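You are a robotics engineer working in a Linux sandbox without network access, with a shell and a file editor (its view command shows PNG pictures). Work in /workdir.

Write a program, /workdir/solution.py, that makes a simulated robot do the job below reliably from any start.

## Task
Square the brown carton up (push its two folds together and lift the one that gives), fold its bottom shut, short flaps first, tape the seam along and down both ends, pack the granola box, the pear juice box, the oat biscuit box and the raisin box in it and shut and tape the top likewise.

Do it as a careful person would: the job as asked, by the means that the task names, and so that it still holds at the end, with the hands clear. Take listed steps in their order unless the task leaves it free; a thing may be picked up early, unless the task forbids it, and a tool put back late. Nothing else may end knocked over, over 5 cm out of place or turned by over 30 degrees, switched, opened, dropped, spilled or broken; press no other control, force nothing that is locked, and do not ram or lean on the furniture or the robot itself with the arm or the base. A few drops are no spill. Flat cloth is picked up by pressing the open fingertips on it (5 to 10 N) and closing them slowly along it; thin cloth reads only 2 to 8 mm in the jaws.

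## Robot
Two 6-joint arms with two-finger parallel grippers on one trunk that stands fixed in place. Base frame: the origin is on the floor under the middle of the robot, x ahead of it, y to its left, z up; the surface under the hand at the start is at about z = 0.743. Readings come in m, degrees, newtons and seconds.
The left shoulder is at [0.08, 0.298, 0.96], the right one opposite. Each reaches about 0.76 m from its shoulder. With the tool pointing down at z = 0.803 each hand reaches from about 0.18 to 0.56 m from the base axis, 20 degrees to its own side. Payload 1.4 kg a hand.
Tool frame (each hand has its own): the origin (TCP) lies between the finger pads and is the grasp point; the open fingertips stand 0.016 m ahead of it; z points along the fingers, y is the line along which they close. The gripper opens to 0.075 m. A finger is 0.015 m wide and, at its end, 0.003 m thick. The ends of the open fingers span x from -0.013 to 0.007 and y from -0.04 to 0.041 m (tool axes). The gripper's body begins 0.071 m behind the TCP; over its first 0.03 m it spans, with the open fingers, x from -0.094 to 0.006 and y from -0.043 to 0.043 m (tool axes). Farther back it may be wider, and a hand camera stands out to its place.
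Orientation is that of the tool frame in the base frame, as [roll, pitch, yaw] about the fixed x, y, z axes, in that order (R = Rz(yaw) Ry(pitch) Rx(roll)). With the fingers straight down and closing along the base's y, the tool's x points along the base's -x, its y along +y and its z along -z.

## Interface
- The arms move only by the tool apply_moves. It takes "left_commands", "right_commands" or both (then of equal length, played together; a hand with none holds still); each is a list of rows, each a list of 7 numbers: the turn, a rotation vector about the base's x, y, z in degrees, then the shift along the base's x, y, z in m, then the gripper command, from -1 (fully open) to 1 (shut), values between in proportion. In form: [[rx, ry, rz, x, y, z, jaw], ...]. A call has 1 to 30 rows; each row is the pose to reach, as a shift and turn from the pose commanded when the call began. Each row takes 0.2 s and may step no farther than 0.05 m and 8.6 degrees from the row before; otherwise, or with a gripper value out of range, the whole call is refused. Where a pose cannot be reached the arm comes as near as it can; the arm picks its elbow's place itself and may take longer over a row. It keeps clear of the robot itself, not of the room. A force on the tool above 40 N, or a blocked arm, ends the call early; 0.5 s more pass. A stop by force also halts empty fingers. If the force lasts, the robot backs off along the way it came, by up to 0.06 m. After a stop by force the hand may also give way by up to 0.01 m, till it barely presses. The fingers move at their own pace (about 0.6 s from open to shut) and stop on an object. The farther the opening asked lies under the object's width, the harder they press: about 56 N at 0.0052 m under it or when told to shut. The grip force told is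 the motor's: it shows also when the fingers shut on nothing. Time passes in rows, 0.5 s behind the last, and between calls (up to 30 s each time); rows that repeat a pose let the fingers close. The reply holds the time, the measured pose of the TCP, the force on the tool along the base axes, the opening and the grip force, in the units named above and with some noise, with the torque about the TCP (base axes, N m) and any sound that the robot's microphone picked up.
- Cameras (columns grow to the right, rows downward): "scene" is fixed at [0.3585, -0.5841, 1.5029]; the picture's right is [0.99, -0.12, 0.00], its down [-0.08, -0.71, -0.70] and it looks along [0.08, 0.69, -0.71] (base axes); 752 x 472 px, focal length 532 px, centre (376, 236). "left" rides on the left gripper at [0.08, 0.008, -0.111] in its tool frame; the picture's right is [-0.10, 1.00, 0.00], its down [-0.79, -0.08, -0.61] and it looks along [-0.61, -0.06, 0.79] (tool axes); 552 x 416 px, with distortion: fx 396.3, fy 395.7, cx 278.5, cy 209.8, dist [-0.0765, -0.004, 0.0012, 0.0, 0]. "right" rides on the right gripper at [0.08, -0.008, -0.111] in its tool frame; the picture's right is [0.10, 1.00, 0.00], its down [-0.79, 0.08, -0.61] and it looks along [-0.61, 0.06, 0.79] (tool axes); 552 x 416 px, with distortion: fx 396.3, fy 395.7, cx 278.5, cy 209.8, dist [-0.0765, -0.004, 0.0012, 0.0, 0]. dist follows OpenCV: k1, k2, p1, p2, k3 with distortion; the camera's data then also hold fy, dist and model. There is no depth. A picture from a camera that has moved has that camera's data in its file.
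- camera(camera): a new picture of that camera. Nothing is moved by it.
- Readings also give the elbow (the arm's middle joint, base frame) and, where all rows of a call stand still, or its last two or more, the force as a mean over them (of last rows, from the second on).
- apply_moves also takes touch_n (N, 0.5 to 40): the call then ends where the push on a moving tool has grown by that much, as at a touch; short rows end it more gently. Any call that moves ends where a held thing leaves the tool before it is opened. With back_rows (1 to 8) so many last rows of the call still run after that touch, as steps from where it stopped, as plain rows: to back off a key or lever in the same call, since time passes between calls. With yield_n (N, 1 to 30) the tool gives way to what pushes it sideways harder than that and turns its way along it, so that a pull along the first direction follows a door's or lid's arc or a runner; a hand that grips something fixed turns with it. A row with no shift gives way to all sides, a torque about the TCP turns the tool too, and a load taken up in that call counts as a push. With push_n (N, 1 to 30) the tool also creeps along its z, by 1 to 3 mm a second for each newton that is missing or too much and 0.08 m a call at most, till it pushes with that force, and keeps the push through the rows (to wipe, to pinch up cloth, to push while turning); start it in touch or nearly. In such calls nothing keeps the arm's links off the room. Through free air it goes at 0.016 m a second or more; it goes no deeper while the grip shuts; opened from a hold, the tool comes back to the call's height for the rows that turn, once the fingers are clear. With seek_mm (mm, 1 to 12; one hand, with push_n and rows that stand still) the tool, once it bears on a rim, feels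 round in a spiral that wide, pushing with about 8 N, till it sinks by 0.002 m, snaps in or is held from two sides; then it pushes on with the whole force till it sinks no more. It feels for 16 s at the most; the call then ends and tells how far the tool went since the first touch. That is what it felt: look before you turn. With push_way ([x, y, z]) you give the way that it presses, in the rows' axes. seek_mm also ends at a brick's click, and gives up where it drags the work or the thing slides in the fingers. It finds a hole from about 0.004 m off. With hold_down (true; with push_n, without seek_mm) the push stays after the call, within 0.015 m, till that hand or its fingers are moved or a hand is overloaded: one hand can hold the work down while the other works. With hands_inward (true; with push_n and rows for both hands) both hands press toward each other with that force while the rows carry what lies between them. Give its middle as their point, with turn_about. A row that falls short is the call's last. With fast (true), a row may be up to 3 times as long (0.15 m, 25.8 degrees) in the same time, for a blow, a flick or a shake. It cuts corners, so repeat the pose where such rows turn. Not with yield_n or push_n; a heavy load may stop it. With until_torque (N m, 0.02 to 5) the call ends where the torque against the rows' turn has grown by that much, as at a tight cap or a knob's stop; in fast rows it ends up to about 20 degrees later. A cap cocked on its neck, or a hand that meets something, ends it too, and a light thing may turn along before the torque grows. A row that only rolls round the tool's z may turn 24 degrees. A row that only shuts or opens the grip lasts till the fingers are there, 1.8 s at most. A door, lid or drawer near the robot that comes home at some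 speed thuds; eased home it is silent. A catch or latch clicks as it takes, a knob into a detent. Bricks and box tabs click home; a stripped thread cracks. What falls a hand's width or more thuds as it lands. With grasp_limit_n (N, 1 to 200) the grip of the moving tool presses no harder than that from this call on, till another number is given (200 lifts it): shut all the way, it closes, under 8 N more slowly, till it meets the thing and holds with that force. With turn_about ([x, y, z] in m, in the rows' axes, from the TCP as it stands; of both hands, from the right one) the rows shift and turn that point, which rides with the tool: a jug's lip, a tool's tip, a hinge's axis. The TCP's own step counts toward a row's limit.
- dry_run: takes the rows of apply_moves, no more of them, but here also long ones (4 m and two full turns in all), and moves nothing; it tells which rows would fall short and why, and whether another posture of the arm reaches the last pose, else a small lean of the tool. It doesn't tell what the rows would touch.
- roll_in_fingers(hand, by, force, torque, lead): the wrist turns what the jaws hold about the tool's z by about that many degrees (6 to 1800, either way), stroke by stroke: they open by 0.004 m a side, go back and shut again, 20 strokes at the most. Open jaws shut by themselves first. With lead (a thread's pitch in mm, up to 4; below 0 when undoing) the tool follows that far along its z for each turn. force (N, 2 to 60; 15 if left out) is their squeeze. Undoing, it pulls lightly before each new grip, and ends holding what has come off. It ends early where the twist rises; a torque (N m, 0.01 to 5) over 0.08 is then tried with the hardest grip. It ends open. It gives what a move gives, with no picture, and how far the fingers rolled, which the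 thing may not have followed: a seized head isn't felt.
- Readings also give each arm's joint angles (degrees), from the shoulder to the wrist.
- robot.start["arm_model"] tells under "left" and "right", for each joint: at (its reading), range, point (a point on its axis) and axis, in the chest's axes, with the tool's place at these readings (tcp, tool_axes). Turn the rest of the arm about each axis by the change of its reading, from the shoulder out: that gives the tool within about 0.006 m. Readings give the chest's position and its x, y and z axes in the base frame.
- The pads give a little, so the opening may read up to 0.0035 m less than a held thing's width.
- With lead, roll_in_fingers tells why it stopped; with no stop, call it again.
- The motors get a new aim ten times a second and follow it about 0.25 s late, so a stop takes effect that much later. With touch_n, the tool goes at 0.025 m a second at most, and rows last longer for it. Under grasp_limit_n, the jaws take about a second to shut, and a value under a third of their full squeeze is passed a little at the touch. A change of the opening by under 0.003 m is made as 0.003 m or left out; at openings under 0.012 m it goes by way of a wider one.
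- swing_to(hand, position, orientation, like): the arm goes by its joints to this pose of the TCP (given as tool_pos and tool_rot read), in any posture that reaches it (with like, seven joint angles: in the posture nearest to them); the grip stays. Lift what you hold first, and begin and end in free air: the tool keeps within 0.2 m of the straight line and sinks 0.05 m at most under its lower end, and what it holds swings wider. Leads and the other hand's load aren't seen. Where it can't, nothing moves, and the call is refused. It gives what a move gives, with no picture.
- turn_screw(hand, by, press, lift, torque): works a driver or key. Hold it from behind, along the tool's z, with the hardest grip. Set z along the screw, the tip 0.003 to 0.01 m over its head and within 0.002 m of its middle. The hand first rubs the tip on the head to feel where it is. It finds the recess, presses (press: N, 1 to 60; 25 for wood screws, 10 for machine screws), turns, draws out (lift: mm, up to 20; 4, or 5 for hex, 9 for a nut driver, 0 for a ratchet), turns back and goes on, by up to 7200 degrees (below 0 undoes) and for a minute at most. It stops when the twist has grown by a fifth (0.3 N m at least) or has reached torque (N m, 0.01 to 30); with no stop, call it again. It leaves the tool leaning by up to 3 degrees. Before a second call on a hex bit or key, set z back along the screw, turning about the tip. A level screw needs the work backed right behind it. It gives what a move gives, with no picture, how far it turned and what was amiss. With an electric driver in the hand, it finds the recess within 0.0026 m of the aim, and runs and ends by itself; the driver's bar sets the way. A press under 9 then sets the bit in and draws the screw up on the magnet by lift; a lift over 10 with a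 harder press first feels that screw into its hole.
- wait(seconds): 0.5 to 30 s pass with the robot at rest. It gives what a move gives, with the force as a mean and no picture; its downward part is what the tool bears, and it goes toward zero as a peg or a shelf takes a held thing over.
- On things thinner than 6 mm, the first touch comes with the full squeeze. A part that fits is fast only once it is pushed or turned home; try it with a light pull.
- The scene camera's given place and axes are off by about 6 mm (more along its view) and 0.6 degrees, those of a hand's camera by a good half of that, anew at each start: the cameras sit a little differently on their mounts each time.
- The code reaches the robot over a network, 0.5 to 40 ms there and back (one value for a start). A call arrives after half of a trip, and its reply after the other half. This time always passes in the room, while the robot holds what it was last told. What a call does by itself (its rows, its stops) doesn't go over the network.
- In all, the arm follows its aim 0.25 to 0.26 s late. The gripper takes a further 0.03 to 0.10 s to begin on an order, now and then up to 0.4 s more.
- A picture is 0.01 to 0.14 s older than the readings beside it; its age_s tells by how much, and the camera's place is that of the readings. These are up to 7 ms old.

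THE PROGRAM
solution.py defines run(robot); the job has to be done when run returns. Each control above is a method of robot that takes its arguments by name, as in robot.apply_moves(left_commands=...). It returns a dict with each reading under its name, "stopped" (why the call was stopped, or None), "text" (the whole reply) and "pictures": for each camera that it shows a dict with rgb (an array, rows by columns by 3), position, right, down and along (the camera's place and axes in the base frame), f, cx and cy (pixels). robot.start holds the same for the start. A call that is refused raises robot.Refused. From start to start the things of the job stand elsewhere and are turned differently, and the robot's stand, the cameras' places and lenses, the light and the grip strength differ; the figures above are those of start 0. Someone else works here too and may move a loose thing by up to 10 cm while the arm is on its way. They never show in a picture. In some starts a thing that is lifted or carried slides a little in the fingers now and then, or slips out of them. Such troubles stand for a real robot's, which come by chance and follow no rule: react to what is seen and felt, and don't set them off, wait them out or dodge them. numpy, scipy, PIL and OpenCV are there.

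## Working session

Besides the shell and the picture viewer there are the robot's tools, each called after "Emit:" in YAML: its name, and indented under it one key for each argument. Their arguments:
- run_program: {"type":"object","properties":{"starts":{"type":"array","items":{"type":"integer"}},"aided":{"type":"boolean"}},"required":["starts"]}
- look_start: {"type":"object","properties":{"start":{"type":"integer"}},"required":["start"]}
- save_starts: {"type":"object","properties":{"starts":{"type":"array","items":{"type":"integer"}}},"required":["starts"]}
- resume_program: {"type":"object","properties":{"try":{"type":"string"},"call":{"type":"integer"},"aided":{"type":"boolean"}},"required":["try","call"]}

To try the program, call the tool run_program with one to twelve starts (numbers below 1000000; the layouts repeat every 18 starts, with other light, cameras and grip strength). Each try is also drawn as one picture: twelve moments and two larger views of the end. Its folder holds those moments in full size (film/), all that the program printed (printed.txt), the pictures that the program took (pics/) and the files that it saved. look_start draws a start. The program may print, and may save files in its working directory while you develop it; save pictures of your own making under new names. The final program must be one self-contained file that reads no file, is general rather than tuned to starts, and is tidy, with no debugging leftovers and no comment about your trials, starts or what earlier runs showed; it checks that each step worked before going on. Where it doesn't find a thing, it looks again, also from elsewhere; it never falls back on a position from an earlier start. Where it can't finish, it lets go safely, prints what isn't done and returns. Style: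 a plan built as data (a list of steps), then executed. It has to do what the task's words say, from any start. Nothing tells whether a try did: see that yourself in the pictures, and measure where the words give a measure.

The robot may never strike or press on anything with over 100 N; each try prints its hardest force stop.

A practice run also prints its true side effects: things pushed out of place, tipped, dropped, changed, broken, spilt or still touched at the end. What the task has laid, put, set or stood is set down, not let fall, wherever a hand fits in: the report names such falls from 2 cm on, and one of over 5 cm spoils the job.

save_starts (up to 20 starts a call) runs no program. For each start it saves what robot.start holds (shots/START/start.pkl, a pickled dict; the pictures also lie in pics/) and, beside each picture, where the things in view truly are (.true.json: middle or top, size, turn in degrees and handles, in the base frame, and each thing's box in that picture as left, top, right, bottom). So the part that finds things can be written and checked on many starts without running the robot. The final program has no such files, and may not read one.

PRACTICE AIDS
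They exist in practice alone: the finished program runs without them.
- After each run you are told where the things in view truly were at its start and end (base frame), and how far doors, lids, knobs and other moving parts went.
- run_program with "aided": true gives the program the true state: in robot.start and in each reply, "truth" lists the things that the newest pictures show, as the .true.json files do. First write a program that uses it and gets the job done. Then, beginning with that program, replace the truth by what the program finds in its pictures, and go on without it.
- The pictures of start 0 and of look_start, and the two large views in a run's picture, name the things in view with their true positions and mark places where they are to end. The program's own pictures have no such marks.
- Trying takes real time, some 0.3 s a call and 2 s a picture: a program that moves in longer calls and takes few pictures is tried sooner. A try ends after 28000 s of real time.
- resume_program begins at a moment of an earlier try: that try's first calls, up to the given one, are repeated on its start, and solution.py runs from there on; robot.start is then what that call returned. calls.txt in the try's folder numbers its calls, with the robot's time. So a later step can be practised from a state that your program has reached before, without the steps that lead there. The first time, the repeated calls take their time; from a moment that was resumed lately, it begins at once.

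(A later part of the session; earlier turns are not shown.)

```bash
cd /workdir && ls && wc -l src/*.py dev/*.py
```

```text
crop.py
dev
ed.py
lay.py
mk.py
mont.py
old
out.sh
pics
runs
sc.py
shots
show.sh
solution.py
src
start0
v
   115 src/a_geometry.py
   337 src/b_arm.py
   189 src/c_view.py
   255 src/d_things.py
   100 src/e_carton.py
    99 src/f_bench.py
    97 src/g_shift.py
    95 src/h_square.py
    78 src/i_fold.py
    79 src/j_handle.py
    77 src/k_tape.py
   171 dev/base0.py
    19 dev/e1.py
    20 dev/e10.py
    21 dev/e11.py
    22 dev/e2.py
    40 dev/e3.py
    18 dev/e4.py
    11 dev/e5.py
    22 dev/e6.py
    12 dev/e7.py
    26 dev/e8.py
    14 dev/e9.py
    39 dev/f1.py
    15 dev/f2.py
    53 dev/f3.py
    20 dev/f4.py
    14 dev/f5.py
    24 dev/f6.py
    23 dev/fake.py
    17 dev/g1.py
    14 dev/g2.py
     9 dev/h1.py
     6 dev/h2.py
   109 dev/harness.py
    23 dev/tools.py
    79 dev/vt.py
  2362 total
```

```bash
cd /workdir && cat src/a_geometry.py src/b_arm.py
```

```text
import copy
import itertools
import math
from dataclasses import dataclass, field, replace

import cv2
import numpy as np
from scipy import linalg, optimize
from scipy.spatial.transform import Rotation


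class Failed(Exception):
    """A step did not work."""


# ---------------------------------------------------------------- geometry
# Lengths are in metres, angles in degrees. Most functions also take whole arrays of candidates.

def vec(*values):
    return np.stack(np.broadcast_arrays(*values), axis=-1).astype(float)


ZERO, EX, EY, UP = vec(0, 0, 0), vec(1, 0, 0), vec(0, 1, 0), vec(0, 0, 1)
LEVEL = EX + EY


def norm(v):
    return np.linalg.norm(v, axis=-1)


def unit(v):
    return v / np.linalg.norm(v, axis=-1, keepdims=True)


def sin(degrees):
    return np.sin(np.radians(degrees))


def cos(degrees):
    return np.cos(np.radians(degrees))


def angle_of(x, y):
    return np.degrees(np.arctan2(y, x))


def heading(v):
    return angle_of(v[..., 0], v[..., 1])


def direction(degrees):
    return vec(cos(degrees), sin(degrees), 0)


def wrap(degrees, period=360):
    return (degrees + period / 2) % period - period / 2


def about_axis(i, degrees):
    c, s, j, k = cos(degrees), sin(degrees), (i + 1) % 3, (i + 2) % 3
    R = np.zeros(np.shape(c) + (3, 3))
    R[..., i, i], R[..., j, j], R[..., k, k], R[..., k, j], R[..., j, k] = 1, c, c, s, -s
    return R


def Rx(degrees):
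    return about_axis(0, degrees)


def Ry(degrees):
    return about_axis(1, degrees)


def Rz(degrees):
    return about_axis(2, degrees)


def slant(azimuth, dip, roll=0):
    """The axes of a tool that points along an azimuth and dips below the horizon."""
    return Rz(azimuth) @ Ry(90 + dip) @ Rz(roll)


def turned(R, v):
    return (R @ v[..., None])[..., 0]


def from_rotvec(degrees):
    return Rotation.from_rotvec(degrees, degrees=True).as_matrix()


def to_rotvec(R):
    return Rotation.from_matrix(R).as_rotvec(degrees=True)


def combinations(*choices):
    """One flat array for each list of choices, together covering all combinations."""
    return [axis.ravel().astype(float) for axis in np.meshgrid(*choices)]


@dataclass
class Block:
    """A cuboid: its middle, its axes and its edge lengths."""
    centre: np.ndarray
    R: np.ndarray
    size: np.ndarray
    touchable: bool = False       # whether the fingers are meant to come right up to it

    def distance(self, points):
        d = np.abs((points - self.centre) @ self.R) - self.size / 2
        return norm(np.maximum(d, 0)) + np.minimum(d.max(axis=-1), 0)


def distance_to(blocks, points):
    return np.min([block.distance(points) for block in blocks], axis=0)


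# ---------------------------------------------------------------- the arms

SIDE = {'left': 1.0, 'right': -1.0}
OTHER = {'left': 'right', 'right': 'left'}
ARM_BASE = {hand: vec(0.06, 0.3 * side, 0.96) for hand, side in SIDE.items()}
UPPER_ARM, FOREARM, FOREARM_BEND, WRIST = 0.264, 0.2523, 13.76, 0.074
WRIST_TO_TCP = vec(0.044, 0, 0.1665)
Q_MIN, Q_MAX = vec(-148, -88, 20, -88, -88, -118), vec(173, 118, 175, 88, 88, 118)
SWEEP = vec(8, 7, 6, 4, 3, 2) / 1000               # about how far the hand goes per degree of a joint
STIFFNESS = vec(80, 80, 80, 10, 10, 10)            # N m per radian
FRICTION = vec(0.3, 0.95, 1.1, 0.6, 0.6, 0.45)     # degrees by which a joint trails
FULL_OPENING = 0.075
TIP = vec(-0.003, 0, 0.016)                        # between the fingertips, in the tool frame
CAMERA = vec(0.08, 0, -0.111)
TRUNK = Block(vec(-0.05, 0, 0.766), np.eye(3), vec(0.42, 0.86, 0.22))


def joint_places(hand, q):
    """Shoulder, elbow, both wrist joints and the tool's axes for joint angles q."""
    azimuth, lift, bend, flex, yaw, roll = np.moveaxis(q, -1, 0)
    pitch = lift + bend + flex
    pitches = vec(90, lift, lift + bend - FOREARM_BEND, pitch)[..., None]
    links = (sin(pitches) * direction(azimuth)[..., None, :] + cos(pitches) * UP)
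    places = ARM_BASE[hand] + np.cumsum(links * [[0.02], [UPPER_ARM], [FOREARM], [WRIST]], axis=-2)
    return *np.moveaxis(places, -2, 0), Rz(azimuth) @ Ry(pitch) @ Rx(yaw) @ Rz(roll)


def forward(hand, q):
    *_, knuckle, R = joint_places(hand, q)
    return knuckle + R @ WRIST_TO_TCP, R


def inverse(hand, p, R):
    """Joint angles for a tool pose, and how many degrees they stay inside their range."""
    c = p - R @ WRIST_TO_TCP - ARM_BASE[hand]
    azimuth = heading(c)
    M = Rz(-azimuth) @ R
    yaw = -np.degrees(np.arcsin(np.clip(M[..., 1, 2], -1, 1)))
    pitch = (angle_of(M[..., 2, 2], M[..., 0, 2]) + 30) % 360 - 30
    out, up = norm(c * LEVEL) - 0.02 - WRIST * sin(pitch), c[..., 2] - WRIST * cos(pitch)
    span = np.hypot(out, up)
    bend = np.degrees(np.arccos(np.clip((span ** 2 - UPPER_ARM ** 2 - FOREARM ** 2) / (2 * UPPER_ARM * FOREARM), -1, 1)))
    shoulder = angle_of(up, out) - angle_of(UPPER_ARM + FOREARM * cos(bend), FOREARM * sin(bend))
    elbow = bend + FOREARM_BEND
    q = vec(azimuth, shoulder, elbow, pitch - shoulder - elbow, yaw, angle_of(M[..., 1, 1], M[..., 1, 0]))
    return q, np.minimum(np.minimum(q - Q_MIN, Q_MAX - q).min(axis=-1), (UPPER_ARM + FOREARM - span) * 600)


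def lean_for(hand, q, force, point):
    """How far the soft joints must be aimed past q to exert a force at a point of the tool."""
    shoulder, elbow, wrist, knuckle, R = joint_places(hand, q)
    at = knuckle + R @ (WRIST_TO_TCP + point)
    across = Rz(q[0])[:, 1]
    axes = np.array([UP, across, across, across, R @ Rz(-q[5])[:, 0], R[:, 2]])
    places = np.array([ARM_BASE[hand], shoulder, elbow, wrist, knuckle, knuckle])
    return np.degrees(np.cross(axes, at - places) @ force / STIFFNESS)


def hand_balls(opening):
    """Balls that cover the hand and its camera: x, y, z in the tool frame, radius, and leeway for touching."""
    half = opening / 2
    paired = np.array([(-0.003, half + 0.001, 0.009, 0.007, 0.03), (-0.010, half + 0.003, -0.012, 0.012, 0.014),
                       (-0.020, 0.7 * half + 0.008, -0.038, 0.020, 0.007),
                       (-0.016, 0.021, -0.082, 0.024, 0), (-0.071, 0.021, -0.086, 0.024, 0)])
    single = [(-0.044, 0, -0.125, 0.036, 0), (0.082, 0, -0.122, 0.027, 0), (0.03, 0, -0.13, 0.014, 0)]
    return np.vstack([paired, paired * (1, -1, 1, 1, 1), single])


@dataclass
class Aim:
    """Where a point of the tool is to be, how the tool is turned and what force it exerts there."""
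    p: np.ndarray
    R: np.ndarray
    force: np.ndarray = field(default_factory=ZERO.copy)
    point: np.ndarray = field(default_factory=TIP.copy)

    @property
    def tcp(self):
        return self.p - self.R @ self.point

    def __getitem__(self, index):
        return replace(self, p=self.p[index] if self.p.ndim > 1 else self.p,
                       R=self.R[index] if self.R.ndim > 2 else self.R)

    def shifted(self, by, force=ZERO):
        return replace(self, p=self.p + by, force=force)

    def toward(self, goal, share):
        start = self.tcp + self.R @ goal.point
        return Aim(start + (goal.p - start) * share, from_rotvec(to_rotvec(goal.R @ self.R.T) * share) @ self.R,
                   self.force + (goal.force - self.force) * share, goal.point)

    def rows_to(self, goal, step, turn):
        shift, angle = norm(goal.p - self.tcp - self.R @ goal.point), norm(to_rotvec(goal.R @ self.R.T))
        return max(1, math.ceil(max(shift / step, angle / turn, norm(goal.force - self.force) / 4) - 1e-6))


class Arm:
    """What is known of one arm: its aim, its last command and what it carries."""

    def __init__(self, hand):
        self.hand = hand
        self.opening = FULL_OPENING
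        self.twist = np.eye(3)                     # from the tool's axes as read to the real ones
        self.aim = self.q = self.command = self.drag = self.trim = None
        self.weight = self.weight_at = self.load_balls = None
        self.carry()

    def start_from(self, p, R):
        self.command, self.aim = Aim(p, R, point=ZERO), Aim(p, R @ self.twist, point=ZERO)
        self.q = inverse(self.hand, p, R)[0]
        self.drag, self.trim = np.zeros(6), np.zeros(6)

    def carry(self, weight=0.0, weight_at=ZERO, balls=()):
        self.weight, self.weight_at, self.load_balls = weight, weight_at, np.reshape(balls, (-1, 5))

    def balls(self, q, opening=None):
        """Centres, radii and leeways of the balls that cover the arm; the last eight are its links."""
        tool = np.vstack([hand_balls(self.opening if opening is None else opening), self.load_balls])
        shoulder, elbow, wrist, knuckle, R = joint_places(self.hand, q)
        links = [knuckle, *(wrist + (elbow - wrist) * k for k in (0, 0.25, 0.5, 0.75, 1)),
                 *(elbow + (shoulder - elbow) * k for k in (0.3, 0.6))]
        on_tool = knuckle[..., None, :] + (tool[:, :3] @ self.twist.T + WRIST_TO_TCP) @ np.swapaxes(R, -1, -2)
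        return (np.concatenate([on_tool, np.stack(links, axis=-2)], axis=-2),
                np.r_[tool[:, 3], 0.05, 0.045, 0.04, 0.04, 0.045, 0.055, 0.045, 0.045], np.r_[tool[:, 4], np.zeros(8)])

    def joints(self, aim):
        return inverse(self.hand, aim.tcp, aim.R @ self.twist.T)

    def aim_at(self, q):
        p, R = forward(self.hand, q)
        return Aim(p, R @ self.twist, point=ZERO)

    def solve(self, aim):
        """Joint angles for an aim; at the end of the arm's reach the tool may lean a little."""
        def miss(angles):
            got = self.aim_at(angles)
            return np.r_[(got.p + got.R @ aim.point - aim.p) / 0.004, to_rotvec(got.R @ aim.R.T) / 15]

        q, slack = self.joints(aim)
        if slack < 2:
            low, high = Q_MIN + vec(2, 2, 12, 2, 2, 2), Q_MAX - 2
            q = optimize.least_squares(miss, np.clip(q, low + 0.01, high - 0.01), bounds=(low, high), max_nfev=20).x
            if norm(miss(q)) > 1:
                raise Failed(f'the {self.hand} hand cannot reach {aim.p.round(3)}')
        return q

    def commands(self, path, joints):
        """Poses to command so that the soft, sticky joints follow a path of aims."""
        result = []
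        for aim, q, ahead in zip(path, joints, joints[1:] + joints[-1:]):
            self.drag = np.clip(self.drag + 6 * (q - self.q), -FRICTION, FRICTION)
            self.aim, self.q = aim, q
            lean = lean_for(self.hand, q, aim.force, aim.point) + lean_for(self.hand, q, self.weight * UP, self.weight_at)
            lead = (ahead - q) * (0, 0, 0, 0.6, 0.6, 0.6)
            target = np.clip(q + self.drag + self.trim + lean + lead, Q_MIN + 1, Q_MAX - 1)
            self.command = Aim(*forward(self.hand, target), point=ZERO)
            result.append(self.command)
        return result


class Robot:
    """Moves both arms along lines, with forces, and round obstacles."""

    def __init__(self, api):
        self.api = api
        self.reply = api.start
        self.heard = ''
        self.random = np.random.default_rng(0)
        self.arms = {hand: Arm(hand) for hand in SIDE}
        for hand, arm in self.arms.items():
            arm.start_from(*self.reading(hand))

    def reading(self, hand):
        R = Rotation.from_euler('xyz', self.reply[hand + '_tool_rot'], degrees=True).as_matrix()
        return vec(*self.reply[hand + '_tool_pos']), R

    def place(self, hand):
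        """Where the aimed point of a tool has got to."""
        (p, R), arm = self.reading(hand), self.arms[hand]
        return p + R @ arm.twist @ arm.aim.point

    def aim(self, hand):
        return self.arms[hand].aim

    def opening(self, hand):
        return self.reply[hand + '_opening']

    def picture(self, camera):
        return self.api.camera(camera=camera)['pictures'][camera]

    def play(self, paths, rest=1, **options):
        """Follow one aim a row with each hand in paths; raises Failed where the robot stops short."""
        count = max(map(len, paths.values())) + rest
        paths = {hand: path + path[-1:] * (count - len(path)) for hand, path in paths.items()}
        joints = {hand: [self.arms[hand].solve(aim) for aim in path] for hand, path in paths.items()}
        marks = {hand: [self.arms[hand].command] + self.arms[hand].commands(paths[hand], joints[hand]) for hand in paths}
        rows = {hand: [] for hand in paths}
        for i in range(count):
            parts = max(m[i].rows_to(m[i + 1], 0.048, 8.4) for m in marks.values())
            for hand, m in marks.items():
                rows[hand] += [m[i].toward(m[i + 1], (k + 1) / parts) for k in range(parts)]
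        for first in range(0, max(map(len, rows.values())), 30):
            call = {}
            for hand in paths:
                origin = rows[hand][first - 1] if first else marks[hand][0]
                jaw = 1 - 2 * self.arms[hand].opening / FULL_OPENING
                call[hand + '_commands'] = [np.r_[to_rotvec(row.R @ origin.R.T), row.p - origin.p, jaw].tolist()
                                            for row in rows[hand][first:first + 30]]
            self.reply = self.api.apply_moves(**call, **options)
            self.heard += ''.join(line for line in self.reply['text'].splitlines() if 'heard' in line)
            if self.reply['stopped'] or 'out of reach' in self.reply['text']:
                reason = self.reply['stopped'] or 'a pose was out of reach'
                self.take_bearings()
                raise Failed(f'the arms stopped short: {reason}')

    def take_bearings(self):
        """After a stop, make the measured poses the commanded ones."""
        for hand, arm in self.arms.items():
            arm.start_from(*self.reading(hand))
            try:
                self.reply = self.api.swing_to(hand=hand, position=self.reply[hand + '_tool_pos'],
                                               orientation=self.reply[hand + '_tool_rot'])
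            except self.api.Refused:
                pass

    def move(self, step=0.035, turn=7.0, rest=1, **routes):
        """Go on straight lines through one aim or a list of aims per hand; the hands keep in step."""
        routes = {hand: [self.aim(hand)] + (r if isinstance(r, list) else [r]) for hand, r in routes.items()}
        legs = max(map(len, routes.values()))
        routes = {hand: r + r[-1:] * (legs - len(r)) for hand, r in routes.items()}
        paths = {hand: [] for hand in routes}
        for i in range(legs - 1):
            count = max(r[i].rows_to(r[i + 1], step, turn) for r in routes.values())
            for hand, r in routes.items():
                paths[hand] += [r[i].toward(r[i + 1], (k + 1) / count) for k in range(count)]
        self.play(paths, rest)

    def follow(self, stages, **pace):
        """Move through a list of stages, each with one aim per hand."""
        self.move(**pace, **{hand: [stage[hand] for stage in stages] for hand in stages[0]})

    def grip(self, limit=200, **openings):
        for hand, opening in openings.items():
            self.arms[hand].opening = opening
        self.play({hand: [self.aim(hand)] for hand in openings}, rest=3, grasp_limit_n=limit)

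    def wait(self, seconds):
        self.reply = self.api.wait(seconds=seconds)

    def stiffen(self, *hands, gain=0.6):
        """From now on, make up for part of what the joints miss of their aim."""
        for hand in hands:
            arm, most = self.arms[hand], vec(2, 2, 2, 6, 6, 3)
            arm.trim = np.clip(arm.trim + gain * (arm.q - inverse(hand, *self.reading(hand))[0]), -most, most)

    def relax(self, *hands):
        for hand in hands:
            self.arms[hand].trim = np.zeros(6)

    def settle(self, *hands):
        """Bring tools that hang in free air right to their aims."""
        self.stiffen(*hands, gain=0.9)
        self.play({hand: [self.aim(hand)] for hand in hands})

    def apart(self, left, right):
        """The least distance between the arms, for joint angles of both."""
        (a, a_radii, _), (b, b_radii, _) = self.arms['left'].balls(left), self.arms['right'].balls(right)
        return np.min(norm(a[..., None, :] - b[..., None, :, :]) - b_radii - a_radii[:, None], axis=(-1, -2))

    def room(self, hand, q, obstacles, other=None, opening=None, touching=False):
        """An arm's least distance from the obstacles, the robot's body and the other arm at angles `other`."""
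        centres, radii, leeway = self.arms[hand].balls(q, opening)
        foot = Block(ARM_BASE[hand] - 0.03 * UP, np.eye(3), vec(0.13, 0.13, 0.16))
        gaps = [block.distance(centres) - radii + leeway * (touching and block.touchable) for block in [TRUNK, *obstacles]]
        gap = np.minimum(np.min(gaps, axis=(0, -1)), (foot.distance(centres) - radii)[..., :-6].min(axis=-1))
        return gap if other is None else np.minimum(gap, self.apart(**{hand: q, OTHER[hand]: other}) - 0.01)

    def comfort(self, hand, stages, opening=None):
        """How much room and reach candidates have to spare; a stage is (aims, obstacles[, the other arm's angles])."""
        solved = [self.arms[hand].joints(stage[0]) for stage in stages]
        spare = np.atleast_1d(0.002 * np.min(np.broadcast_arrays(*[slack for _, slack in solved]), axis=0))
        for (q, _), (_, *around) in zip(solved, stages):
            fit = spare > 0
            q = np.broadcast_to(q, (len(spare), 6))[fit]
            spare[fit] = np.minimum(spare[fit], self.room(hand, q, *around, opening=opening, touching=True))
        return spare

    def route(self, hand, goal, obstacles, other, clearance=0.025):
        """Joint angles that lead to the goal with room to spare, by way of up to two corners."""
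        start = self.arms[hand].q
        at_start, at_goal = self.room(hand, np.array([start, goal]), obstacles, other) - 0.003

        def clear(a, b):
            q = np.linspace(a, b, int(norm((b - a) * SWEEP) / 0.015) + 2)
            needed = np.minimum(at_start + 0.1 * norm((q - start) * SWEEP), at_goal + 0.1 * norm((q - goal) * SWEEP))
            return np.all(self.room(hand, q, obstacles, other) >= np.minimum(needed, clearance))

        if clear(start, goal):
            return [start, goal]
        scatter = self.random.normal(0, (0.6, 0.6, 0.7, 1, 1, 1), (1200, 6)) * np.linspace(8, 70, 1200)[:, None]
        corners = np.clip(start + (goal - start) * self.random.uniform(size=(1200, 1)) + scatter,
                          Q_MIN + (50, 30, 18, 4, 4, 4), Q_MAX - (80, 20, 14, 4, 4, 4))
        from_start, from_goal = [], [goal]
        for q in corners[self.room(hand, corners, obstacles, other) > clearance]:
            if clear(start, q):
                from_start.append(q)
                for corner in from_goal[:8]:
                    if clear(q, corner):
                        return [start, q, corner, goal]
            elif clear(q, goal):
                from_goal.append(q)
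                for corner in from_start[:8]:
                    if clear(corner, q):
                        return [start, corner, q, goal]
        raise Failed(f'the {hand} arm finds no free way')

    def travel(self, obstacles, opening=None, pace=1.0, **goals):
        """Go to aims through free air: both hands at once where they stay apart, else in the order given."""
        ends, ways = {hand: arm.q for hand, arm in self.arms.items()}, {}
        for hand, goal in goals.items():
            arm = self.arms[hand]
            final = arm.opening if opening is None else opening
            arm.opening, ends[hand] = max(arm.opening, final), arm.solve(goal)
            corners = self.route(hand, ends[hand], obstacles, ends[OTHER[hand]])
            arm.opening = final
            counts = np.ceil(np.max(np.abs(np.diff(corners, axis=0)) / (5, 6, 7, 7, 7, 8), axis=1) / pace).astype(int)
            ways[hand] = np.vstack([np.linspace(a, b, n, endpoint=False) for a, b, n in zip(corners, corners[1:], counts)]
                                   + [ends[hand]])
        self.relax(*goals)
        rows = np.arange(max(map(len, ways.values())))
        at_once = len(ways) < 2 or self.apart(**{h: q[np.minimum(rows, len(q) - 1)] for h, q in ways.items()}).min() > 0.04
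        paths = {hand: [self.arms[hand].aim_at(q) for q in way[1:-1]] + [goals[hand]] for hand, way in ways.items()}
        for group in [paths] if at_once else [{hand: path} for hand, path in paths.items()]:
            self.play(group)
```

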